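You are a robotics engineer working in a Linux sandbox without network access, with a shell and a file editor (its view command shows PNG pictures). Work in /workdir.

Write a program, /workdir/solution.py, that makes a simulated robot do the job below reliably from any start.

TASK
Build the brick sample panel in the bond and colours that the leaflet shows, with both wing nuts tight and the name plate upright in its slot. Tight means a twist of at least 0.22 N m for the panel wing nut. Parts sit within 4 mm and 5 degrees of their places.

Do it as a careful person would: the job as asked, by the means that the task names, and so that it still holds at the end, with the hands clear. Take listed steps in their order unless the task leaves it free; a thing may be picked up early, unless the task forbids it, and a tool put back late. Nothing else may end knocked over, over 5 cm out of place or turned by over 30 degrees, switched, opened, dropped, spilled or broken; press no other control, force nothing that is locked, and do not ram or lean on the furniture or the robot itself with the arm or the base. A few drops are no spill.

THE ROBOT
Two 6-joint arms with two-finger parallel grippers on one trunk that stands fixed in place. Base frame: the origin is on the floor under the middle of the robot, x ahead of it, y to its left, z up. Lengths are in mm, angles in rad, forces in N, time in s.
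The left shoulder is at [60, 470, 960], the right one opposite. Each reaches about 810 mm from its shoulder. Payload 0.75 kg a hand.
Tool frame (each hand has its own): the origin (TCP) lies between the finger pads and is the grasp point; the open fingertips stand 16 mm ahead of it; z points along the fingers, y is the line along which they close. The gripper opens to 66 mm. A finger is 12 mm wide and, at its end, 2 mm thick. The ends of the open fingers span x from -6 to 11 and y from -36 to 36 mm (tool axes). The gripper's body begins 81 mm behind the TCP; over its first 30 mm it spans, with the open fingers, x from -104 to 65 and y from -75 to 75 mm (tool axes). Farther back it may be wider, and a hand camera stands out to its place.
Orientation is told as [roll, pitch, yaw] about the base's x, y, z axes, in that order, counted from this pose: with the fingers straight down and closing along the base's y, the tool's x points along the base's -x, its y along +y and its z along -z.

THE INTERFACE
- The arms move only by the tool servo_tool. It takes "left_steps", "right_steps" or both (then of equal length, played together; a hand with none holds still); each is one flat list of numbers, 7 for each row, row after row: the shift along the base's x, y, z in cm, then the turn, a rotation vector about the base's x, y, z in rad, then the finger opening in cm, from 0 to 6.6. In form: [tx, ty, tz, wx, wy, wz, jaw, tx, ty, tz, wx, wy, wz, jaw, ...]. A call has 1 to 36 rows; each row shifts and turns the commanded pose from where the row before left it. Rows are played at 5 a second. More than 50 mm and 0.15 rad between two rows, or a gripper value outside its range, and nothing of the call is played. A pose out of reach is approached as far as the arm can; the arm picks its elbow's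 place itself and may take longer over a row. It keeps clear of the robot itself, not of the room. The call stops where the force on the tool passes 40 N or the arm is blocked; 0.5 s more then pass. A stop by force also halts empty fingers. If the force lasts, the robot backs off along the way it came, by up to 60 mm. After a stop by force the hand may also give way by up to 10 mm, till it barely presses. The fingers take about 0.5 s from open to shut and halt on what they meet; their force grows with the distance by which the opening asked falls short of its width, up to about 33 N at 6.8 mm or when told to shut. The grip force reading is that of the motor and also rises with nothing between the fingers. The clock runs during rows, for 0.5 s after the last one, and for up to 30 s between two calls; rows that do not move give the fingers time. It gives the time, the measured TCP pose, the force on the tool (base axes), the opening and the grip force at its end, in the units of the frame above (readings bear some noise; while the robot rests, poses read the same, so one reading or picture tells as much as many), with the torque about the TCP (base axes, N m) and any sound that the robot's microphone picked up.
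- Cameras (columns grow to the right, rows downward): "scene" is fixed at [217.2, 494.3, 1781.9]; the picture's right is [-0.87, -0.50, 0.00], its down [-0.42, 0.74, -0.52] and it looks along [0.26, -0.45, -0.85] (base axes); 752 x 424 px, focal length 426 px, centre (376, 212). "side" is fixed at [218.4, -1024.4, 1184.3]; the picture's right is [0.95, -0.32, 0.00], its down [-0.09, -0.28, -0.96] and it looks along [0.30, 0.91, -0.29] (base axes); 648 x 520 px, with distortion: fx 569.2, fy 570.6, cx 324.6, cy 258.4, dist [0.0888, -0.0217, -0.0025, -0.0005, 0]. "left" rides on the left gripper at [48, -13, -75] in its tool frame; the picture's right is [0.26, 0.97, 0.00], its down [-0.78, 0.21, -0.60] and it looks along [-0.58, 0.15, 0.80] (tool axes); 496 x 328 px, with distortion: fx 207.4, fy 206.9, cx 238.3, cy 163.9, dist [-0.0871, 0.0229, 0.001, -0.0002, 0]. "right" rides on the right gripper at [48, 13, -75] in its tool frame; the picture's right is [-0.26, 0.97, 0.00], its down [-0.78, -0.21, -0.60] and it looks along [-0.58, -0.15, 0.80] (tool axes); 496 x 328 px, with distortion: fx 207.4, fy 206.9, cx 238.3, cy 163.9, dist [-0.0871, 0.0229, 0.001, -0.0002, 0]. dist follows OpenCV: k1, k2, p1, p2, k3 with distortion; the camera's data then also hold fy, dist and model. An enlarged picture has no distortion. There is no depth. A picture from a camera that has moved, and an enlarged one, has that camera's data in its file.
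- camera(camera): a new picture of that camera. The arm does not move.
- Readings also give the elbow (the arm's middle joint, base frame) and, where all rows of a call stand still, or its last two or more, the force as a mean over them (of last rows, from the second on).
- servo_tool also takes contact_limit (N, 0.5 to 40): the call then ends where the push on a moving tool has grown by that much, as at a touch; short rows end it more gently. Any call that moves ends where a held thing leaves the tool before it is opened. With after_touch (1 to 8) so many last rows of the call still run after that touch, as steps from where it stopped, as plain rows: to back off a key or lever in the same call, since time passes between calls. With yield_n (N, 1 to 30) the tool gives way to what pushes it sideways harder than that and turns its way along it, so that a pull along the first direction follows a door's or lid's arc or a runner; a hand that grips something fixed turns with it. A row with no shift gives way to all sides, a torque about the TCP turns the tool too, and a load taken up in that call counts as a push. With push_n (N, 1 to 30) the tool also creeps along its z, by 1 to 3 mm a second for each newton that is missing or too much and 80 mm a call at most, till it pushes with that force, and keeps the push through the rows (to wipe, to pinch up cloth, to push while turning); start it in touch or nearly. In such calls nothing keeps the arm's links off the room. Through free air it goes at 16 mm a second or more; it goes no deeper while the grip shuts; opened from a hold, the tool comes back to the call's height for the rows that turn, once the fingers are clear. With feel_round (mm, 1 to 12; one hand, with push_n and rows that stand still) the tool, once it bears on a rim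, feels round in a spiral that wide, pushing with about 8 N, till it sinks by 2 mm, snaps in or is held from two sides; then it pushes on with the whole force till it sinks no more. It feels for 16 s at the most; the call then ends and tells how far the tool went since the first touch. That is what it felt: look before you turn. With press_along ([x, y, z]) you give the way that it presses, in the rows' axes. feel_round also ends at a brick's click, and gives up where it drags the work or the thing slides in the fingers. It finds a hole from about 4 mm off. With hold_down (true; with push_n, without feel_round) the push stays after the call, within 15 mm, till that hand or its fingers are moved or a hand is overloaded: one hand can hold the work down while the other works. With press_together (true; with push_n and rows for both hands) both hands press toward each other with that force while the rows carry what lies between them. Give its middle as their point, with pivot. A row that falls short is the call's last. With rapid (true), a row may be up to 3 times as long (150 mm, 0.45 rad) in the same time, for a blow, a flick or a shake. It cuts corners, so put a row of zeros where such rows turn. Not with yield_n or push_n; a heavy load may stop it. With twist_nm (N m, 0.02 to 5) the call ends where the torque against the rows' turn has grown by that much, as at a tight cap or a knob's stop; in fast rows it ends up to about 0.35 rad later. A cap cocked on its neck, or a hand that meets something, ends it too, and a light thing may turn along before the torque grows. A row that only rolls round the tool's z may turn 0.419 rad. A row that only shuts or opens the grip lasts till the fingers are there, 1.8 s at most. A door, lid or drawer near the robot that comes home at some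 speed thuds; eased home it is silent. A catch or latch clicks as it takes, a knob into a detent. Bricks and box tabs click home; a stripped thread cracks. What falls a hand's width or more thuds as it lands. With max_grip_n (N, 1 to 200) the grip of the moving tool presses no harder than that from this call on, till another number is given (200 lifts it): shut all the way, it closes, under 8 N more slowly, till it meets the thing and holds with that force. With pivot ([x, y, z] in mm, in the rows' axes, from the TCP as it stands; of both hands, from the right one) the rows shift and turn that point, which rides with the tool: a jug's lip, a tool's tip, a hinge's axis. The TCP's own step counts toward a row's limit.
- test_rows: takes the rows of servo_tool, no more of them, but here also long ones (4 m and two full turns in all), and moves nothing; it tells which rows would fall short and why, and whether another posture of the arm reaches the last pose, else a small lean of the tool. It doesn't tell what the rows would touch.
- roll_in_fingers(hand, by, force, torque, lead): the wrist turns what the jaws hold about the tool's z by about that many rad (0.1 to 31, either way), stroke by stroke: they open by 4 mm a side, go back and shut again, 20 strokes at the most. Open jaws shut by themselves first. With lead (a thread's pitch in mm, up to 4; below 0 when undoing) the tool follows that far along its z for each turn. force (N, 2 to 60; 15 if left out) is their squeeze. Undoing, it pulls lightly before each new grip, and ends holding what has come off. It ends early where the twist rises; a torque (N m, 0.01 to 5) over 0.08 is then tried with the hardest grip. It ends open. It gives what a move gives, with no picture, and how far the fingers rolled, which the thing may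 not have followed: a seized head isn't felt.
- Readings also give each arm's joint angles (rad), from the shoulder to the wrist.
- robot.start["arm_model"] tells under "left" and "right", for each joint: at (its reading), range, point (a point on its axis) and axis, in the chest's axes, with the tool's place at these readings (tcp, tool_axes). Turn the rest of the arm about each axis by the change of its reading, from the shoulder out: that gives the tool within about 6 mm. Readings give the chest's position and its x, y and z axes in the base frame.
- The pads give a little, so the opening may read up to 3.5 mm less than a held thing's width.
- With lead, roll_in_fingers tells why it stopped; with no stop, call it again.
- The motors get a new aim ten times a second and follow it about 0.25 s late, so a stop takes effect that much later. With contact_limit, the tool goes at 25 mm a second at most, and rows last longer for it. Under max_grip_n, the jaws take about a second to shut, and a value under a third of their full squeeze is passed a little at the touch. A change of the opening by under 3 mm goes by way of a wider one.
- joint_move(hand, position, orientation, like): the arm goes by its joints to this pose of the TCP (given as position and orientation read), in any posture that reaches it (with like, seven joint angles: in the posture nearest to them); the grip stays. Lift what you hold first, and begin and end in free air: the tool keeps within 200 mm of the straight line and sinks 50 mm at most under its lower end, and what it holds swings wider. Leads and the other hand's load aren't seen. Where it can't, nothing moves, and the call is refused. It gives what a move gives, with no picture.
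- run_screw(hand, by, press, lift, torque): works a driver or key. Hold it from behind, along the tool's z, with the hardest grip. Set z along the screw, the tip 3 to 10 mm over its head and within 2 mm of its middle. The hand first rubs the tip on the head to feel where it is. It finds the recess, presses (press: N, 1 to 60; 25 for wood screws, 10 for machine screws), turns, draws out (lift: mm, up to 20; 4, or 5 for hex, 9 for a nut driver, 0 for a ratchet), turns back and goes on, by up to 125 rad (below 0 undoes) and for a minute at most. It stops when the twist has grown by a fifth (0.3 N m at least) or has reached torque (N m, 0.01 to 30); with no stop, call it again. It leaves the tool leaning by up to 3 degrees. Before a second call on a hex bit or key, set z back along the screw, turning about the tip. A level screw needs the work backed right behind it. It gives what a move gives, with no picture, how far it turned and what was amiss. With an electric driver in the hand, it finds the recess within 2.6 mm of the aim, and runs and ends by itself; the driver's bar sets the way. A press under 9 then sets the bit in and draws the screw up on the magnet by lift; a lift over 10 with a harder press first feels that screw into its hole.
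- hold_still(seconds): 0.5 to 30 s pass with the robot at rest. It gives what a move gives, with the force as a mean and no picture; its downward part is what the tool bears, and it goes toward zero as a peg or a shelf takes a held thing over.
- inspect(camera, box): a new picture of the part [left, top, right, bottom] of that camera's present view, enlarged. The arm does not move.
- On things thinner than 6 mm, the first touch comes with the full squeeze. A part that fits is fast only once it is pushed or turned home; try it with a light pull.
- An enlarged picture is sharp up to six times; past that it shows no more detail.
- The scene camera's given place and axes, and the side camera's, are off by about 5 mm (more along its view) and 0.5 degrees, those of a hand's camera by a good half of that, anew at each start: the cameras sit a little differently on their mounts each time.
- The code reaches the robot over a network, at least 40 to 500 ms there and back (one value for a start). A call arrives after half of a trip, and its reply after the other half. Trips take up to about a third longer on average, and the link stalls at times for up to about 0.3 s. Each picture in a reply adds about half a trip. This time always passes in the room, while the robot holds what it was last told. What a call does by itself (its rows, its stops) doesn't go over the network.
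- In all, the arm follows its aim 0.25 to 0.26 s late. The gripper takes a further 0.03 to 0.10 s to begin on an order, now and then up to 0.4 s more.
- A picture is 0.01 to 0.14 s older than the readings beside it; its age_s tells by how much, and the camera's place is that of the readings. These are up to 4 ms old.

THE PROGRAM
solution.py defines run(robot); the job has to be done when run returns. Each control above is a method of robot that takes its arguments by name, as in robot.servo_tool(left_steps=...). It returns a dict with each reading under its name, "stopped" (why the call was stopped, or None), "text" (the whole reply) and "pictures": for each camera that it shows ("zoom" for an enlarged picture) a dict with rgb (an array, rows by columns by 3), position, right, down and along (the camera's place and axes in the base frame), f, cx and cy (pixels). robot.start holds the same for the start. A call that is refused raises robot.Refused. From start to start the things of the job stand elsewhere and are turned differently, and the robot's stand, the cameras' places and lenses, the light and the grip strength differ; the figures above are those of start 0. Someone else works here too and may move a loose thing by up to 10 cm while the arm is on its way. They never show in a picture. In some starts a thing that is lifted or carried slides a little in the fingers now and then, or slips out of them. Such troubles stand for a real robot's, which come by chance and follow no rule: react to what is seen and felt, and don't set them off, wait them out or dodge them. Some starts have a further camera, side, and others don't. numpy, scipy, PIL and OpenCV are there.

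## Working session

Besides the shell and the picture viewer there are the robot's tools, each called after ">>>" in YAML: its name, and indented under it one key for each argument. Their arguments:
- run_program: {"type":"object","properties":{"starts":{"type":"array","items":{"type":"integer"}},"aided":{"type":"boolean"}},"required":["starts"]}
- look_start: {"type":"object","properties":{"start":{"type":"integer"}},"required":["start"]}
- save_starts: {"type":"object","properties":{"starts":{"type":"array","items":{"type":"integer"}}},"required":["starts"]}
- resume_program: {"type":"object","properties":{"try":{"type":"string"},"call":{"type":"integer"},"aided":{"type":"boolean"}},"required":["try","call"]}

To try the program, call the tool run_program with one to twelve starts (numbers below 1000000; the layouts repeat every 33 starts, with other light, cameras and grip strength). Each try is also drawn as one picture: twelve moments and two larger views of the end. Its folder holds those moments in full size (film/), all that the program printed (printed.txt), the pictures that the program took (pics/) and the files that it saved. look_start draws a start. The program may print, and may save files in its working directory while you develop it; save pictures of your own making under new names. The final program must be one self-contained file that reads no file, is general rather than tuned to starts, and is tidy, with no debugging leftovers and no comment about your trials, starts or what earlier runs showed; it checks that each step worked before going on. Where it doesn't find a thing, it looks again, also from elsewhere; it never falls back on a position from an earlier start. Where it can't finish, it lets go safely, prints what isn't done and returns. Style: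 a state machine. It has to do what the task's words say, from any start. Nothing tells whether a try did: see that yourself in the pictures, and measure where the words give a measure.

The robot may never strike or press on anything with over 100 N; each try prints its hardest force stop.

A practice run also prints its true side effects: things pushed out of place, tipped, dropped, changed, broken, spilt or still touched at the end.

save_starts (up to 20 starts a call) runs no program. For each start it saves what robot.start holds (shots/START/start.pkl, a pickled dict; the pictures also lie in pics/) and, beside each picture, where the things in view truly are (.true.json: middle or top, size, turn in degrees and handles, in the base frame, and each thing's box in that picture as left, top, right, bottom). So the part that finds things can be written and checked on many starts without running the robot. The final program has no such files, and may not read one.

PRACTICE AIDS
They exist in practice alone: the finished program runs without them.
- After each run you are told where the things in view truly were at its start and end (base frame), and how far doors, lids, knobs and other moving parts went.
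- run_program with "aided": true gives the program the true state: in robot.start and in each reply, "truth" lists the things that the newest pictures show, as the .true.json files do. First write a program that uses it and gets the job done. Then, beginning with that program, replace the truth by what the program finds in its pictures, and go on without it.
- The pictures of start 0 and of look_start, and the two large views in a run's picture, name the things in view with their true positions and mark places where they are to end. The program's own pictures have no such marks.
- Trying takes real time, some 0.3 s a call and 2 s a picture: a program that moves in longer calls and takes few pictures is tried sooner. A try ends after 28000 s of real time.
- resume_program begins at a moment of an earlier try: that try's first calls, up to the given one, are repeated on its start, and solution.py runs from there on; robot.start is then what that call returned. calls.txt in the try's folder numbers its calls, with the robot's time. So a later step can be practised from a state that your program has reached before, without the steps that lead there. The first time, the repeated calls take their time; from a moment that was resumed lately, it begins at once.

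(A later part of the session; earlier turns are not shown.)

```bash
cd /workdir; ls; wc -l src/*.py; cat src/00_head.py src/10_geometry.py src/20_shapes.py
```

```text
__pycache__
dev.py
ed.py
f1.txt
fork.py
fr.py
kp.py
lg
lib.py
mont.py
o1.txt
o2.txt
off.py
old
ov
p.prof
pics
rec.py
rr.py
runs
shots
show.py
sol_full.py
sol_panel.py
solution.py
src
start0
t1.py
t10.py
t11.py
t12.py
t13.py
t14.py
t15.py
t16.py
t17.py
t2.py
t3.py
t4.py
t5.py
t6.py
t7.py
t8.py
t9.py
v
    20 src/00_head.py
    70 src/10_geometry.py
   147 src/20_shapes.py
   138 src/30_vision.py
    53 src/35_search.py
   134 src/40_world.py
   244 src/50_hand.py
    50 src/60_moves.py
    83 src/62_survey.py
   147 src/65_handling.py
    33 src/68_step.py
   121 src/70_slips.py
    74 src/72_rails.py
    70 src/74_plate.py
   115 src/76_nuts.py
    81 src/80_job.py
  1580 total
"""Builds the brick sample panel: four courses of slips between joint rails, the name plate and two wing nuts.

One Kalman filter holds the errors of both arms, of the cameras and of every part's pose; each picture is matched
against the edges of simple solid models and corrects all of them at once. The job itself is a state machine.
Lengths are in mm and angles in rad. Poses are 4 x 4 matrices. A part's frame has y along its length and z up,
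with the origin in the middle of its underside.
"""
import collections
import functools
import itertools
import math

import cv2
import numpy as np
from scipy.ndimage import gaussian_filter1d
from scipy.optimize import differential_evolution
from scipy.sparse.csgraph import dijkstra
from scipy.spatial import ConvexHull
from scipy.spatial.distance import cdist
from scipy.spatial.transform import Rotation
# Geometry and the arms' kinematics
DEG=np.pi/180
EX,EY,EZ=np.eye(3)
SIDE={'left':1,'right':-1}
DOWN=np.diag([-1.,1.,-1.])
FLANGE=np.array([[0.,0.,1.],[0.,1.,0.],[-1.,0.,0.]])
UPPER_ARM,UPPER_ARM_SKEW,FOREARM,WRIST_TO_TCP=np.hypot(60,300),np.arctan2(60,300),300.,200.
JOINT_LOW={1:np.array([-3.,-1.75,0.5,-2.95,0.17,-2.95]),-1:np.array([-3.,-1.75,0.5,-2.95,-1.75,-2.95])}
JOINT_HIGH={1:np.array([3.,1.19,3.,2.95,2.1,2.95]),-1:np.array([3.,1.19,3.,2.95,-0.17,2.95])}

def rx(a):
    c,s=math.cos(a),math.sin(a); return np.array([[1.,0,0],[0,c,-s],[0,s,c]])
def ry(a):
    c,s=math.cos(a),math.sin(a); return np.array([[c,0,s],[0,1,0],[-s,0,c]])
def rz(a):
    c,s=math.cos(a),math.sin(a); return np.array([[c,-s,0],[s,c,0],[0,0,1]])
def rotation(vector): return cv2.Rodrigues(np.array(vector,float))[0]
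def rotation_vector(R): return Rotation.from_matrix(R).as_rotvec()
def norm(v,axis=-1): return np.linalg.norm(v,axis=axis)
def unit(v): return np.asarray(v,float)/(norm(v)[...,None]+1e-12)
def wrap(angle,period=2*np.pi): return (angle+period/2)%period-period/2
def frame(R=np.eye(3),p=(0,0,0)):
    T=np.eye(4); T[:3,:3]=R; T[:3,3]=p; return T
def place(x,y,z,yaw=0.): return frame(rz(yaw),(x,y,z))
def inverse(T): return frame(T[:3,:3].T,-T[:3,:3].T@T[:3,3])
def apply(T,points): return np.asarray(points,float)@T[:3,:3].T+T[:3,3]
def shifted(T,shift): return frame(T[:3,:3],T[:3,3]+shift)
def turned(T,R,centre): return frame(R@T[:3,:3],R@(T[:3,3]-centre)+centre)
def yaw_of(T): return np.arctan2(-T[0,1],T[1,1])
def tilt_of(T): return np.arccos(np.clip(T[2,2],-1,1))
def axes(z,y):
    """The rotation with this z axis and with its y axis nearest to y."""
    z=unit(z); y=unit(y-z*np.dot(y,z)); return np.column_stack([np.cross(y,z),y,z])
def difference(A,B):
    """The shift and the turn that lead from pose A to pose B, in base axes."""
    return np.r_[B[:3,3]-A[:3,3],rotation_vector(B[:3,:3]@A[:3,:3].T)]
def between(A,B,step,turn):
    """Even steps from pose A to pose B."""
    d=difference(A,B); count=int(max(1,np.ceil(norm(d[:3])/step),np.ceil(norm(d[3:])/turn)))
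    return [frame(rotation(d[3:]*t)@A[:3,:3],A[:3,3]+d[:3]*t) for t in np.arange(1,count+1)/count]
def adjoint(T):
    """Maps a small shift and turn in T's own axes to a twist about the base's origin."""
    R=T[:3,:3]; return np.block([[R,np.cross(T[:3,3],R.T).T],[np.zeros((3,3)),R]])
def shoulder(side): return np.array([60.,470.*side,960.])
def chain(side,q):
    """The tool's pose, the joints' axes and a point on each axis."""
    waist=rz(-side*q[0]); upper=waist@ry(q[1]); fore=upper@ry(q[2]-np.pi/2); rolled=fore@rx(-side*q[3]); bent=rolled@ry(q[4])
    root=shoulder(side); elbow=root+60*upper[:,0]+300*upper[:,2]; wrist=elbow+FOREARM*fore[:,0]
    tool=frame(bent@rx(-side*q[5])@FLANGE,wrist+WRIST_TO_TCP*bent[:,0])
    return tool,np.array([-side*EZ,waist[:,1],waist[:,1],-side*fore[:,0],rolled[:,1],-side*bent[:,0]]),np.array([root,root,elbow,wrist,wrist,wrist])
def joint_angles(side,T,wrist):
    """The joint angles that give a tool pose with the elbow up and the wrist bent down (1) or up (-1); nan beyond reach."""
    w=T[:3,3]-WRIST_TO_TCP*T[:3,2]-shoulder(side); d=norm(w)
    if not 50<d<UPPER_ARM+FOREARM: return np.full(6,np.nan)
    azimuth,elevation=np.arctan2(w[1],w[0]),np.arctan2(w[2],np.hypot(w[0],w[1]))
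    lift=np.pi/2-elevation-np.arccos((UPPER_ARM**2+d*d-FOREARM**2)/(2*UPPER_ARM*d))-UPPER_ARM_SKEW
    bend=np.pi-np.arccos((UPPER_ARM**2+FOREARM**2-d*d)/(2*UPPER_ARM*FOREARM))+UPPER_ARM_SKEW
    M=(rz(azimuth)@ry(lift+bend-np.pi/2)).T@T[:3,:3]@FLANGE.T
    return np.array([-side*azimuth,lift,bend,-side*np.arctan2(wrist*M[1,0],-wrist*M[2,0]),wrist*np.arccos(np.clip(M[0,0],-1,1)),-side*np.arctan2(wrist*M[0,1],wrist*M[0,2])])
def gravity(side,q,load):
    """The torque in N m that the arm's weight and a load in kg put on each joint."""
    T,directions,points=chain(side,q); torque=np.zeros(6)
    for mass,at,count in ((0.8,(points[0]+2*points[2])/3,2),(0.75,(points[2]+points[3])/2,3),(0.85,apply(T,[8,0,-105]),6),(load,T[:3,3],6)):
        arm=at-points[:count]
        torque[:count]+=9.81e-3*mass*(arm[:,0]*directions[:count,1]-arm[:,1]*directions[:count,0])
    return torque
def camera_mount(side):
    """A hand camera's nominal pose in the tool frame."""
    along=unit([-0.577,0.153*side,0.802])
    return frame(axes(along,np.cross(along,[0.256*side,0.9666,0])),[48.3,-12.8*side,-74.7])
# The job and solid models of its parts and of the gripper
COURSES=(('full brown','full brown'),('half red','full buff','half red'),('full brown','full brown'),('half buff','full red','half buff'))
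TABLE_Z=740.
FULL,HALF,SLIP_HEIGHT,SLIP_THICK=203.,101.5,57.,20.
RAIL_LENGTH,RAIL_WIDTH,WEB,LIP=444.6,27.,6.,3.5
ROD_Y,ROD_TOP,CHANNEL_FLOOR,FOOT_THICK=208.4,280.,14.,5.5
SLOT_X,SLOT_TOP,SLOT_WIDTH,SLOT_LENGTH,BLOCK_WIDTH,BLOCK_LENGTH=-48.,18.,5.5,102.,15.5,112.
PLATE_LENGTH,PLATE_HEIGHT,PLATE_THICK,HOLDER_FLOOR,HOLDER_TOP=100.,46.,4.,5.,17.
HUB_RADIUS,HUB_HEIGHT,NUT_HEIGHT,WING_THICK=8.1,11.5,23.,3.9
TIP_Z,TIP_X0,TIP_X1,ROOT_X0,ROOT_X1,TIP_THICK,ROOT_THICK=16.,-1.8,9.,-8.,15.,1.,18.
COLOURS=dict(table=(185,160,120),steel=(150,150,150),dark=(70,70,74),brown=(120,87,63),red=(190,77,49),buff=(195,163,112),mortar=(150,150,148),brass=(190,150,40),yellow=(200,170,35),wood=(170,140,100),hole=(35,33,32),paper=(185,185,172),black=(30,30,32),unknown=(128,128,128))
PAINT={name:number for number,name in enumerate(COLOURS)}
LOG_COLOURS=np.log(np.array(list(COLOURS.values()),float)+10)
MOST_PLANES=10

class Shape:
    """Convex solids that hide and block things, the edges that pictures are matched on, and balls that fill it."""
    def __init__(self): self.planes=[]; self.paints=[]; self.corners=[]; self.edges=[]; self.balls=[]
    def hull(self,corners,paint):
        planes=np.unique(ConvexHull(corners).equations.round(3),axis=0)
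        self.planes.append(np.vstack([planes,np.tile(planes[:1],(MOST_PLANES-len(planes),1))]))
        self.paints.append(PAINT[paint]); self.corners+=list(corners)
        return self
    def edge(self,start,end,face1,face2,radius=0.,weight=1.,sides=(-1,-1)):
        """An edge between two faces, rounded with a radius. With equal faces it is the outline of a round bar."""
        self.edges.append(np.r_[start,end,unit(face1),unit(face2),radius,weight,sides]); return self
    def box(self,low,high,paint,radius=0.,weights=(1,1,1),skip=()):
        """A box; weights are for its edges along x, y and z, and skip names faces (axis, 0 or 1) without edges."""
        self.hull(list(itertools.product(*zip(low,high))),paint)
        inner=np.array([low,high],float)+[[radius],[-radius]]
        for axis,i,j in itertools.product(range(3),(0,1),(0,1)):
            u,v=(axis+1)%3,(axis+2)%3
            if weights[axis] and (u,i) not in skip and (v,j) not in skip:
                ends=inner.copy(); ends[:,u],ends[:,v]=inner[i,u],inner[j,v]
                self.edge(*ends,np.eye(3)[u]*(2*i-1),np.eye(3)[v]*(2*j-1),radius,weights[axis])
        return self
    def block(self,low,high,paint): return self.box(low,high,paint,weights=(0,0,0))
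    def post(self,x,y,bottom,top,radius,paint):
        self.hull([[x+radius*np.cos(a),y+radius*np.sin(a),z] for a in np.arange(8)*np.pi/4 for z in (bottom,top)],paint)
        return self.edge([x,y,bottom],[x,y,top],EZ,EZ,radius).edge([x,y,top],[x,y,bottom],EZ,EZ,radius)
    def marking(self,corners,inner,outer,weight=1.):
        """An anticlockwise outline on a face that looks up."""
        for start,end in zip(corners,np.roll(corners,-1,0)):
            self.edge(start,end,EZ+[0,1e-3,0],EZ,0,weight,(PAINT[inner],PAINT[outer]))
        return self
    def rim(self,centre,radius,up,weight=1.):
        """The edge at one end of an upright cylinder."""
        corners=circle(centre,radius,10)
        for start,end in zip(corners,np.roll(corners,-1,0)): self.edge(start,end,up*EZ,(start+end)/2-centre,0,weight)
        return self
    def fill(self,low,high,radius):
        rows=[np.linspace(a+radius,b-radius,int(np.ceil((b-a-2*radius)/(1.3*radius)))+1) if b-a>2*radius else [(a+b)/2] for a,b in zip(low,high)]
        self.balls+=[[*centre,radius] for centre in itertools.product(*rows)]; return self
    def done(self):
        self.planes,self.paints,self.edges=np.array(self.planes,np.float32),np.array(self.paints),np.array(self.edges).reshape(-1,16)
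        self.low,self.high,self.balls=np.min(self.corners,0),np.max(self.corners,0),np.array(self.balls).reshape(-1,4)
        self.middle=(self.low+self.high)/2
        self.bounds=np.array(Shape().block(self.low,self.high,'unknown').planes) if len(self.balls) else self.planes
        return self

def circle(centre,radius,count=8):
    """A polygon whose sides' middles lie about on the circle."""
    a=np.arange(count)*2*np.pi/count
    return np.array(centre)+radius/np.cos(0.85*np.pi/count)*np.column_stack([np.cos(a),np.sin(a),0*a])
def slip_shape(colour,length):
    end=length/2; shape=Shape().box([-10,4.5-end,0],[10,end-4.5,SLIP_HEIGHT],colour,1.2,(0.7,1,0.7))
    shape.box([-8.8,-end,1],[8.8,5-end,SLIP_HEIGHT-1],'mortar',1.5,(0.5,0,0.5),[(1,1)])
    shape.box([-8.8,end-5,1],[8.8,end,SLIP_HEIGHT-1],'mortar',1.5,(0.5,0,0.5),[(1,0)])
    return shape.fill([-10,-end,0],[10,end,SLIP_HEIGHT],10)
def add_channel(shape,bottom,top,lips_below):
    """A rail's web with its lips."""
    end,side=RAIL_LENGTH/2,RAIL_WIDTH/2; shape.block([-side,-end,bottom],[side,end,top],'steel')
    for k in (-1,1):
        for z,up,lip in ((top,1,LIP),(bottom,-1,LIP*lips_below)):
            if lip: shape.hull([[k*x,y,z+up*h] for x,h in ((11,0),(side,0),(side,lip),(side-1,lip),(11,2)) for y in (-end,end)],'steel')
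            shape.edge([k*side,-end,z+up*lip],[k*side,end,z+up*lip],k*EX,up*EZ)
            shape.edge([-side,k*end,z],[side,k*end,z],k*EY,up*EZ)
        for j in (-1,1): shape.edge([j*side,k*end,bottom-LIP*lips_below],[j*side,k*end,top+LIP],j*EX,k*EY)
    return shape
def rail_shape():
    shape=add_channel(Shape(),LIP,LIP+WEB,True)
    for k in (-1,1): shape.marking(circle([0,k*ROD_Y,LIP+WEB],4.5),'hole','steel',1.5)
    return shape.fill([-RAIL_WIDTH/2,-RAIL_LENGTH/2,0],[RAIL_WIDTH/2,RAIL_LENGTH/2,WEB+2*LIP],9)
def add_pocket(shape,x,bottom,top,paint,weight):
    """A block with a slot for the name plate."""
    shape.box([x-BLOCK_WIDTH/2,-BLOCK_LENGTH/2,bottom],[x+BLOCK_WIDTH/2,BLOCK_LENGTH/2,top],paint,0,(weight,)*3)
    return shape.marking(np.array([[-1,-1,0],[1,-1,0],[1,1,0],[-1,1,0]])*[SLOT_WIDTH/2,SLOT_LENGTH/2,0]+[x,0,top],'hole',paint,2*weight*(paint=='dark'))
def base_shape():
    shape=Shape().box([-60.5,-239.5,0],[29,239.5,FOOT_THICK],'dark',0,(1,1,0),[(2,0)])
    add_channel(shape,FOOT_THICK,CHANNEL_FLOOR,False); add_pocket(shape,SLOT_X,FOOT_THICK,SLOT_TOP,'dark',0.4)
    for k in (-1,1):
        shape.post(0,k*ROD_Y,CHANNEL_FLOOR,ROD_TOP,4,'steel').marking(circle([-40.5,k*220,7],5),'steel','dark',0.6)
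        shape.rim(np.array([0,k*ROD_Y,ROD_TOP]),3,1,0.5)
    return shape
def table_shape():
    """The table's top, in the frame of the panel's base."""
    return Shape().block([-325,-550,-25],[225,550,0],'table')
def leaflet_shape():
    """The leaflet's stand, with the origin in the middle of the board's lower edge."""
    half,lean,high,deep=211,114,281.5,156.5
    board=np.array([[0,half,0],[0,-half,0],[lean,-half,high],[lean,half,high]],float); front=[-high,0,lean]
    shape=Shape().hull(np.vstack([board,board+3*EX]),'paper').box([0,-half,0],[deep,half,2],'paper',0,(0.5,0.5,0),[(2,0),(0,0)])
    for start,end,side in zip(board,np.roll(board,-1,0),(-EZ,-EY,board[2]-board[1],EY)):
        shape.edge(start,end,front,side).edge(start+3*EX,end+3*EX,-np.array(front),side,0,0.2)
    return shape
def plate_shape(bottom=0):
    low,high=[-PLATE_THICK/2,-PLATE_LENGTH/2,bottom],[PLATE_THICK/2,PLATE_LENGTH/2,bottom+PLATE_HEIGHT]
    return Shape().box(low,high,'yellow',0.4,(0.5,1,1)).fill(low,high,5)
def nut_shape():
    shape=Shape().post(0,0,0,HUB_HEIGHT,HUB_RADIUS,'brass').rim(HUB_HEIGHT*EZ,HUB_RADIUS,1).rim(0*EZ,HUB_RADIUS,-1)
    shape.marking(circle(HUB_HEIGHT*EZ,4.4),'unknown','brass',0.7)
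    outline=np.array([[0,7.8,4.6],[0,20,13.7],[0,20,20],[0,17,NUT_HEIGHT],[0,11,NUT_HEIGHT],[0,6.3,12]])
    for wing in (outline,outline@rz(np.pi)):
        shape.hull(np.vstack([wing+WING_THICK/2*EX,wing-WING_THICK/2*EX]),'brass')
        for start,end,k in ((a,b,k) for a,b in zip(wing,wing[1:]) for k in (-1,1)):
            outward=np.cross(end-start,EX)*np.sign(wing[0,1])
            shape.edge(start+k*WING_THICK/2*EX,end+k*WING_THICK/2*EX,k*EX,outward)
    return shape.fill([-8,-20,0],[8,20,NUT_HEIGHT],8)
def finger_shape(k):
    """The finger on the tool's side k, with its pad at y = 0."""
    def section(z,x0,x1,thick): return [[x0,0,z],[x1,0,z],[x1,k*thick,z],[x0,k*thick,z]]
    tip,root=section(TIP_Z,TIP_X0,TIP_X1,TIP_THICK),section(-20,ROOT_X0,ROOT_X1,ROOT_THICK)
    middle,knuckle=section(-36,-12,20,27),section(-50,-14,22,48)
    shape=Shape().hull(tip+root,'black').hull(root+middle,'black').hull(middle+knuckle,'black').hull(knuckle+section(-75,-14,22,48),'black')
    faces=np.array([[-1,0,0.15],[0,-k,0],[1,0,0.15],[0,k,0.48]])
    for i in range(4): shape.edge(tip[i],root[i],faces[i],faces[(i+1)%4])
    shape.edge(tip[0],tip[1],faces[1],EZ,0,2).edge(tip[2],tip[3],faces[3],EZ,0,2)
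    for z,radius in ((14,2),(9,3),(2,4.5),(-7,6.5),(-18,9),(-32,13)):
        shape.balls+=[[3.5+x*max(0,9-0.22*z-radius),k*radius,z,radius] for x in (-1,1)]
    return shape.fill([-12,min(0,k*46),-70],[20,max(0,k*46),-38],15)
def gripper_shape():
    shape=Shape()
    for low,high,radius in (([-24,-76,-102],[28,76,-74],13),([-31,-56,-102],[30,56,-74],14),([-39,-38,-102],[33,38,-74],14),
            ([-104,-24,-140],[-45,24,-90],16),([-45,-32,-160],[28,32,-102],22),([-25,-30,-225],[25,30,-160],27)):
        shape.block(low,high,'black').fill(low,high,radius)
    return shape.fill([38,-22,-98],[70,22,-68],14)

@functools.lru_cache(None)
def shape_of(kind):
    """The model of a kind of thing; a slip's kind is its size and colour, as in 'full red'."""
    size,_,colour=kind.partition(' ')
    if size in ('full','half'): return slip_shape(colour,FULL if size=='full' else HALF).done()
    makers={'rail':rail_shape,'base':base_shape,'table':table_shape,'leaflet':leaflet_shape,'plate':plate_shape,'nut':nut_shape,'gripper':gripper_shape,
        'holder':lambda:add_pocket(Shape(),0,0,HOLDER_TOP,'wood',0.7),'plate in holder':lambda:add_pocket(plate_shape(HOLDER_FLOOR),0,0,HOLDER_TOP,'wood',0.7),
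        'finger -':lambda:finger_shape(-1),'finger +':lambda:finger_shape(1),
        'platform':lambda:Shape().block([-300,-700,800],[170,700,900],'black'),'limb':lambda:Shape().block([-32,-32,-20],[32,32,320],'black')}
    return makers[kind]().done()
```

```bash
cd /workdir; cat src/50_hand.py src/60_moves.py
```

```text
# An arm with its gripper
ARM_DOUBT=DEG*np.r_[1.1,0.7,0.9,2.5,1.6,3.5,0.03,0.08,0.3,0.4,0.4,0.25,0.25,0.25]
POSTURE_DOUBT=DEG*np.array([0.07,0.09,0.11,0.2,0.2,0.25])
OPEN,SHOULDER_LIFTS=66.,11.9
DROOP=np.array([0,0.0029,0.0011,0.01,0.008,0.008])
SAG=np.array([0,0.006,0.005,0.025,0.012,0.02])
STICKING=np.array([0.0021,0.002,0.0015,0.0025,0.004,0.002])
STICKING_PER_NM=np.array([0,0.0018,0.0013,0.005,0.002,0])
JOINT_MARGIN=np.array([0,0.03,0.09,0.1,0.1,0.1])
LEVERS,TURN_COSTS=np.array([700,700,500,250,280,200]),np.array([600,600,450,270,270,250])
LIMBS=np.vstack([np.linspace([1,0,0],[0,1,0],5)[2:],np.linspace([0,1,0],[0,0,1],9)[1:]])
def room_between(balls,others):
    """The least distance between two sets of balls."""
    squares=(balls[:,:3]**2).sum(1)[:,None]+(others[:,:3]**2).sum(1)-2*balls[:,:3]@others[:,:3].T
    return (np.sqrt(np.abs(squares))-balls[:,3:]-others[:,3]).min()

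class Hand:
    """Moves are given as true tool poses; the joints' errors and their friction are allowed for here."""
    def __init__(self,world,name):
        self.world,self.name,self.side=world,name,SIDE[name]
        self.stand=Body(world,'stand',np.eye(4),doubt_of(1,0.08)); self.stand.offset=frame(p=shoulder(self.side))
        self.slot=world.reserve(np.r_[ARM_DOUBT,POSTURE_DOUBT])
        self.camera=Body(world,'camera',camera_mount(self.side),doubt_of(2.7,0.28),self)
        self.fingers=[Body(world,'finger '+sign,np.eye(4),None,self) for sign in '-+']; self.body=Body(world,'gripper',np.eye(4),None,self)
        self.load,self.jaw,self.aim,self.seen_at=0.,OPEN,self.q,self.q
        self.lag=np.tile([0.,1.,1.,1.],(6,1)); self.lag_cov=np.tile(np.diag([0.002,0.2,0.3,0.2])**2,(6,1,1)); self.known=None
    def reading(self,key): return self.world.readings[self.name+'_'+key]
    @property
    def q(self): return np.delete(np.array(self.reading('joint angles'),float),2)
    @property
    def wrist(self): return 1 if self.reading('joint angles')[5]>0 else -1
    @property
    def gap(self): return self.reading('finger_gap')
    @property
    def held(self): return next((thing for thing in self.world.things if thing.parent is self),None)
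    def free(self): return self.held is None and abs(self.gap-self.jaw)<1
    def error_terms(self,q):
        """The joints' errors are offsets, give under load, play and a part that changes with the posture."""
        torque=gravity(self.side,q,self.load)
        return np.hstack([np.eye(6),np.diag(torque-[0,7.5,3.8,0,0,0])[:,1:],np.diag(np.tanh(torque/0.05))[:,3:],np.eye(6)])
    def pose_at(self,q):
        return self.stand.pose@shifted(chain(self.side,q+self.error_terms(q)@self.world.mean[self.slot])[0],-shoulder(self.side))
    @property
    def pose(self):
        key=(self.world.readings['time'],self.load,self.world.mean[self.stand.slot.start:self.slot.stop].tobytes())
        if self.known is None or self.known[0]!=key: self.known=key,self.pose_at(self.q)
        return self.known[1]
    def jacobian(self):
        terms=self.error_terms(self.q); _,directions,points=chain(self.side,self.q+terms@self.world.mean[self.slot])
        J=self.stand.jacobian(); J[:,self.slot]=np.hstack([np.cross(points,directions),directions]).T@terms
        return J
    def drift(self):
        """Lets the part of the errors that changes with the posture fade after a move."""
        moved=np.abs(self.q-self.seen_at).max(); keep=np.exp(-moved/0.3); self.seen_at=self.q
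        self.world.forget(slice(self.slot.stop-6,self.slot.stop),keep,np.sqrt(POSTURE_DOUBT**2*(1-keep**2)+(0.04*DEG)**2*(moved>0)))
    def parts(self):
        for finger,k in zip(self.fingers,(-1,1)): finger.offset=frame(p=k*self.gap/2*EY)
        points=chain(self.side,self.q)[2]
        limbs=[Body(self.world,'limb',frame(axes(b-a,np.cross(b-a,EZ)+1e-6*EY),a)) for a,b in (points[1:3],points[2:4])]
        return self.fingers+[self.body]+limbs
    def joints_for(self,T):
        """The joint readings at which the tool is truly at T, or None if it cannot get there."""
        nominal=shifted(inverse(self.stand.pose)@T,shoulder(self.side)); exact=joint_angles(self.side,nominal,self.wrist)
        if np.isnan(exact).any(): return None
        q=exact-self.error_terms(exact)@self.world.mean[self.slot]; q=exact-self.error_terms(q)@self.world.mean[self.slot]
        return q if self.allows(q) else None
    def allows(self,q,margin=0): return (q>JOINT_LOW[self.wrist]+margin).all() and (q<JOINT_HIGH[self.wrist]-margin).all()
    def filling(self,gap=None,bare=False):
        """A function from the joint readings to balls (x, y, z, radius) that fill the arm and, unless bare, what it holds."""
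        held=None if bare else self.held; gap=self.gap if held is not None else self.jaw if gap is None else gap
        own=[self.body.shape.balls]+[finger.shape.balls+[0,k*gap/2,0,0] for finger,k in zip(self.fingers,(-1,1))]
        if held is not None: own.append(np.column_stack([apply(held.local,held.shape.balls[:,:3]),held.shape.balls[:,3]]))
        own=np.vstack(own); radii=np.r_[own[:,3],np.full(len(LIMBS),35)]; errors=self.error_terms(self.q)@self.world.mean[self.slot]
        def balls(q):
            T,_,points=chain(self.side,q+errors)
            return np.column_stack([np.vstack([apply(T,own[:,:3]),LIMBS@points[1:4]]),radii]).astype(np.float32)
        return balls
    def clearance(self,gap=None,ignore=(),alone=False,berth=0.):
        """A function from the joint readings to the room around the arm; alone leaves out the other arm and what is held."""
        planes,balls=self.world.obstacles([self.held,*ignore],berth),self.filling(gap,alone); other=self.other.filling()(self.other.q)
        normals,offsets=planes[:,:,:3].transpose(1,0,2).reshape(-1,3),planes[:,:,3].T.reshape(-1,1)
        def room(q):
            own=balls(q); outside=(normals@own[:,:3].T+offsets).reshape(MOST_PLANES,-1,len(own)).max(0)
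            return min((outside-own[:,3]).min(),np.inf if alone else room_between(own,other))
        return room
    def room_at(self,poses,gap,ignore=(),margin=1.,berth=0.):
        """The least room around the bare arm at these tool poses; -inf if one is not well within reach."""
        qs=[]
        for T in poses:
            q=self.joints_for(T)
            if q is None or not self.allows(q,margin*JOINT_MARGIN) or qs and np.abs(q-qs[-1]).max()>2: return -np.inf
            qs.append(q)
        return min(map(self.clearance(gap,ignore,True,berth),qs))
    @property
    def other(self): return self.world.hands['right' if self.side>0 else 'left']
    def lag_terms(self,q):
        """What makes a joint trail its aim: an offset, the arm's weight, the load and the friction."""
        own,loaded=gravity(self.side,q,0),gravity(self.side,q,self.load)
        return np.column_stack([np.ones(6),-DROOP*own,-SAG*(loaded-own),STICKING+STICKING_PER_NM*np.abs(loaded)])
    def friction(self,q):
        """How far each joint's aim must lead it: a part that holds the weight and a part for the direction."""
        terms=self.lag_terms(q)*self.lag; return terms[:,:3].sum(1),terms[:,3]
    def liftable(self,qs):
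        """Far out with a heavy load the shoulder holds but does not lift; the other joints make up for a little of that."""
        last=self.q
        for q in qs:
            if 0<last[1]-q[1]<0.08 and gravity(self.side,last,self.load)[1]>SHOULDER_LIFTS:
                wanted,q=chain(self.side,q)[0]@self.held.local,np.r_[q[0],last[1],q[2:]]
                for _ in range(3):
                    T,directions,points=chain(self.side,q); T=T@self.held.local
                    J=np.hstack([np.cross(directions,T[:3,3]-points),120*directions]).T*[1,0,1,1,1,1]
                    q=q+np.linalg.lstsq(J,difference(T,wanted)*np.repeat([1,120],3),rcond=None)[0]
                q[2]=max(q[2],JOINT_LOW[1][2])
            last=q
            yield q
    def aims(self,qs):
        """The aims that take the joints through these readings against their friction, and the joints' last directions."""
        aims,last,direction=[],self.q,None
        for q in qs:
            hold,stick=self.friction(q)
            if direction is None: direction=np.clip((self.aim-last-hold)/stick,-0.5,0.5)
            moving=np.abs(q-last)>0.0012; direction=np.where(moving,np.sign(q-last),direction)
            if not aims: aims.append(last+hold+0.8*direction*stick)
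            last=np.where(moving,q,last); aims.append(last+hold+direction*stick)
        return aims,direction
    def rows(self,aims,jaws):
        rows,A=[],chain(self.side,self.aim)[0]
        for aim,jaw in zip(aims,jaws):
            B=chain(self.side,aim)[0]; d=difference(A,B); count=int(max(1,np.ceil(norm(d[:3])/49.5),np.ceil(norm(d[3:])/0.149))); A=B
            rows+=[[float(v) for v in np.r_[d[:3]/10/count,d[3:]/count,np.clip(jaw,0,OPEN)/10]]]*count
        return rows
    def send(self,aims,jaws,**options):
        """Plays aims; returns why the robot stopped or fell short, or None."""
        rows=self.rows(aims,jaws); self.aim,self.jaw=aims[-1],jaws[-1]
        for first in range(0,len(rows),36):
            reply=self.world.call('servo_tool',**{self.name+'_steps':sum(rows[first:first+36],[])},**options)
            why=reply['stopped'] or next((key for key in reply if 'out of reach' in key),None)
            if why:
                self.take_over(); self.other.take_over()
                return why
        return None
    def play(self,qs,jaw=None,touch=False,landing=False,**options):
        """Takes the joints through these readings; unless the tool is to touch something, the result teaches the friction."""
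        start=self.q; aims,direction=self.aims(qs if landing else list(self.liftable(qs))); jaws=np.broadcast_to(self.jaw if jaw is None else jaw,len(qs))
        why=self.send(aims,np.r_[self.jaw if np.ndim(jaw) else jaws[0],jaws],**options)
        dbg.played(self,start,qs,direction,touch,why)
        if why and 'force' in why and not touch: raise Trouble(f'the {self.name} hand has met something')
        if not why and not touch: self.learn_friction(start,direction)
        return why
    def learn_friction(self,start,direction):
        terms=self.lag_terms(self.q); terms[:,3]*=direction; miss=self.aim-self.q-(terms*self.lag).sum(1)
        self.lag_cov+=np.diag([0.0004+0.001*min(1,np.abs(self.q-start).max()),0.005,0.01,0.01])**2
        for j in np.nonzero(np.abs(direction)==1)[0]:
            if abs(self.q[j]-start[j])>0.001 or miss[j]*direction[j]>0:
                P=self.lag_cov[j]; gain=P@terms[j]/(terms[j]@P@terms[j]+0.002**2)
                self.lag[j]+=gain*np.clip(miss[j],-0.012,0.012); self.lag_cov[j]=P-np.outer(gain,terms[j]@P)
    def path(self,poses,step=30,turn=0.12):
        """Joint readings along straight lines through these poses."""
        qs,A=[self.q],self.pose
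        for B in poses:
            for T in between(A,B,step,turn):
                q=self.joints_for(T)
                if q is None or np.abs(q-qs[-1]).max()>1.5: raise Trouble(f'the {self.name} hand cannot reach a pose')
                qs+=list(np.linspace(qs[-1],q,int(np.abs(q-qs[-1]).max()/0.2)+2)[1:])
            A=B
        return qs[1:]
    def move(self,*poses,step=30,turn=0.12,**options): return self.play(self.path(poses,step,turn),**options)
    def sweep(self,corners,step):
        """Rows along straight lines in joint space, with a soft start and end."""
        marks=[0.]
        for a,b in zip(corners,corners[1:]):
            shift,turn=2*norm(difference(chain(self.side,0.75*a+0.25*b)[0],chain(self.side,0.25*a+0.75*b)[0]).reshape(2,3))
            marks.append(marks[-1]+max(np.abs(b-a).max()/0.17,shift/step,turn/0.135,1e-3))
        t=np.cumsum(np.r_[0.5,np.ones(int(marks[-1])),0.5]); t*=marks[-1]/t[-1]
        return list(np.column_stack([np.interp(t,marks,angles) for angles in np.array(corners).T]))
    def waypoints(self,start,goal):
        """Postures beside both ends, and then along the direct way with the tool raised, drawn back or moved toward its home."""
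        for q,x,y,z,size in itertools.product((start,goal),(-1,0),(-1,0,1),(0,1),(45,120)):
            if x or y or z: yield self.joints_for(shifted(self.pose_at(q),size*np.array([x,y,z])))
        random=np.random.default_rng(1)
        while True:
            T=self.pose_at(start+(goal-start)*np.clip(random.uniform(-0.4,1.4),0,1)); size=25+330*random.random()**2
            shift=random.uniform([-0.9,-0.6,-0.2],[0.3,0.6,1])*size+random.choice([0,0,random.random()])*(home(self)-T)[:3,3]
            yield self.joints_for(shifted(T,shift) if random.random()<0.85 else back(T,size))
    def route(self,goal,gap=None,ignore=()):
        """The corners of a short clear way to these joint readings, or None. Near its ends it may be as tight as they are."""
        room=self.clearance(gap,ignore); ends=[(chain(self.side,q)[0][:3,3],room(q)) for q in (self.q,goal)]
        def spare(q):
            here=chain(self.side,q)[0][:3,3]
            return room(q)-min(22,*(tight-2+0.15*math.dist(here,tip) for tip,tight in ends))
        def clear(a,b):
            length,unseen=np.abs(b-a)@LEVERS,[(0.,1.)]
            for low,high in unseen:
                if (high-low)*length>10:
                    middle=(low+high)/2; left=spare(a+(b-a)*middle); sure=(left+2)/length
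                    if left<0: return False
                    unseen+=[(low,middle-sure),(middle+sure,high)]
            return True
        if clear(self.q,goal): return [self.q,goal]
        nodes,checked,waypoints=[self.q,goal],{(0,1):False},self.waypoints(self.q,goal)
        for count in (60,200):
            nodes+=[q for q in itertools.islice(waypoints,count) if q is not None and spare(q)>0]
            costs=cdist(nodes*TURN_COSTS[None],nodes*TURN_COSTS[None])+60
            for leg in (leg for leg in checked if not checked[leg]): costs[leg]=costs[leg[::-1]]=0
            for _ in range(5*count):
                before,way=dijkstra(costs,indices=1,return_predecessors=True)[1],[0]
                if before[0]<0: break
                while way[-1]!=1: way.append(before[way[-1]])
                for leg in zip(way,way[1:]):
                    if leg not in checked: checked[leg]=clear(nodes[leg[0]],nodes[leg[1]])
                    if not checked[leg]:
                        costs[leg]=costs[leg[::-1]]=0; break
                else: return [nodes[number] for number in way]
        return None
    def travel(self,T,jaw=None,step=45,ignore=()):
        """Goes to a pose by a clear way; if there is none, the other hand, unless it holds something, goes home first."""
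        goal=self.joints_for(T)
        if goal is None: raise Trouble(f'the {self.name} hand cannot reach a pose')
        corners=self.route(goal,jaw,ignore)
        if corners is None and self.other.held is None and not at_home(self.other):
            self.other.follow(self.other.route(self.other.joints_for(home(self.other))),None,step); corners=self.route(goal,jaw,ignore)
        self.follow(corners,jaw,step)
    def follow(self,corners,jaw,step):
        if corners is None: raise Trouble(f'the {self.name} hand finds no clear way')
        why=self.play(self.sweep(corners,step),jaw)
        if why: raise Trouble(why)
        if self.load>0.1: self.come_to_rest()
        elif norm(self.pose[:3,3]-self.pose_at(corners[-1])[:3,3])>9: dbg.say('RESYNC',self.name); self.take_over(); self.play(corners[-1:])
    def come_to_rest(self):
        for _ in range(5):
            before=self.pose[:3,3]; self.world.call('hold_still',seconds=0.5)
            if norm(self.pose[:3,3]-before)<1: return
    def settle(self,target,points=((0,0,0),),tolerance=1.,tries=4):
        """Corrects the tool till these points of its frame lie within tolerance of where the target pose has them."""
        for _ in range(tries):
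            if (np.abs(apply(self.pose,points)-apply(target,points))<=tolerance).all(): return True
            self.move(target)
        return (np.abs(apply(self.pose,points)-apply(target,points))<=tolerance).all()
    def grip(self,jaw,rows=1,**options): return self.send([self.aim]*rows,[jaw]*rows,**options)
    def take_over(self):
        """Makes the robot's commanded pose known, by a joint move to the aims that hold the tool where it is."""
        self.aim=self.q+self.friction(self.q)[0]; T=chain(self.side,self.aim)[0]; angles=Rotation.from_matrix(T[:3,:3]@DOWN).as_euler('xyz')
        try: self.world.call('joint_move',hand=self.name,position=T[:3,3].tolist(),orientation=angles.tolist(),like=np.insert(self.aim,2,0).tolist())
        except self.world.robot.Refused: self.aim=self.q
# Poses and looks that the skills share
def pointing(azimuth,lean,roll=0.):
    """The tool's axes when it leans from straight down toward an azimuth; without roll it closes level, its camera below."""
    return rz(azimuth)@ry(-lean)@DOWN@rz(roll)
def tool_with(R,local,point):
    """The tool pose with axes R that has this point of the tool's frame at a point of the base frame."""
    return frame(R,point-R@np.array(local,float))
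def back(T,distance): return T@frame(p=-distance*EZ)
FINGERTIP=np.array([(TIP_X0+TIP_X1)/2,0,TIP_Z])
def shows(hand,T,points):
    """How badly a shut hand at tool pose T sees these points: the share that is hidden or near the picture's rim."""
    lens,eye=hand.world.lenses[hand.name],T@hand.camera.local
    around=(np.reshape(points,(-1,1,3))+np.vstack([10*np.eye(3),-10*np.eye(3)])).reshape(-1,3); rays=around-eye[:3,3]
    scene=[(finger.shape,T) for finger in hand.fingers]+[(body.shape,body.pose) for body in hand.world.things]
    hidden=cast(scene,eye[:3,3],rays)[0]<1-40/norm(rays)
    return np.mean(hidden|~lens.inside(lens.project(eye,around),20))
def viewpoint(hand,points,wish,keep_off):
    """A clear tool pose with the camera near the place wish and with a free view of these points."""
    random,options,rated,room=np.random.default_rng(2),[],[],hand.clearance(0)
    for _ in range(600):
        eye=wish+random.normal(0,random.uniform(5,60),3); sight=unit(np.reshape(points,(-1,3)).mean(0)-eye)
        R=pointing(np.arctan2(sight[1],sight[0])+random.normal(0,0.5),np.arccos(-sight[2])+random.normal(0,0.5),random.normal(0,0.5)+random.choice([0,1.57,-1.57]))
        T=tool_with(R,hand.camera.local[:3,3],eye)
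        q=hand.joints_for(T) if (R@hand.camera.local[:3,2])@sight>0.8 else None
        if q is not None: options.append((norm(eye-wish)/50+0.5*np.abs(q-hand.q).max()+2*max(0,0.35-q[4]),len(options),T,q))
    for cost,_,T,q in sorted(options):
        if rated and cost>min(rated)[0]: break
        cost+=6*shows(hand,T,points)
        if (not rated or cost<min(rated)[0]) and room(q)>25 and not in_the_way(hand,keep_off,q): rated.append((cost,len(rated),T))
    if not rated: raise Trouble(f'the {hand.name} hand finds no place to look from')
    return min(rated)[2]
def azimuth_to(hand,point):
    d=point-shoulder(hand.side); return np.arctan2(d[1],d[0])
def middle_of(thing): return apply(thing.pose,thing.shape.middle)
def home(hand): return frame(pointing(-0.5*hand.side,0.3,-hand.side*np.pi/2+0.5*hand.side),[330,350*hand.side,1030])
def parked(hand):
    """A pose in which the arm hides none of the table from the scene camera."""
    return frame(pointing(-0.8*hand.side,1.,0.6*hand.side),[185,170*hand.side,1035])
def at_home(hand): return norm(hand.pose[:3,3]-home(hand)[:3,3])<20
def in_the_way(hand,postures,q=None):
    own=hand.filling()(hand.q if q is None else q)
    return any(room_between(own,balls)<30 for balls in postures)
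def room_needed(hand,poses,bare=False): return [hand.filling(None,bare)(q) for q in map(hand.joints_for,poses) if q is not None]
def make_room(hand,poses):
    """Sends the other hand home if it is near these poses."""
    if in_the_way(hand.other,room_needed(hand,poses)): hand.other.travel(home(hand.other))
def watch(hand,points,wish,keep_off):
    """Brings a hand's camera near the place wish, with a free view of these points, unless it is as good as there."""
    if norm(hand.camera.pose[:3,3]-wish)>100 or hand.jaw or shows(hand,hand.pose,points)>0.15 or in_the_way(hand,keep_off):
        hand.travel(viewpoint(hand,points,wish,keep_off),0)
```

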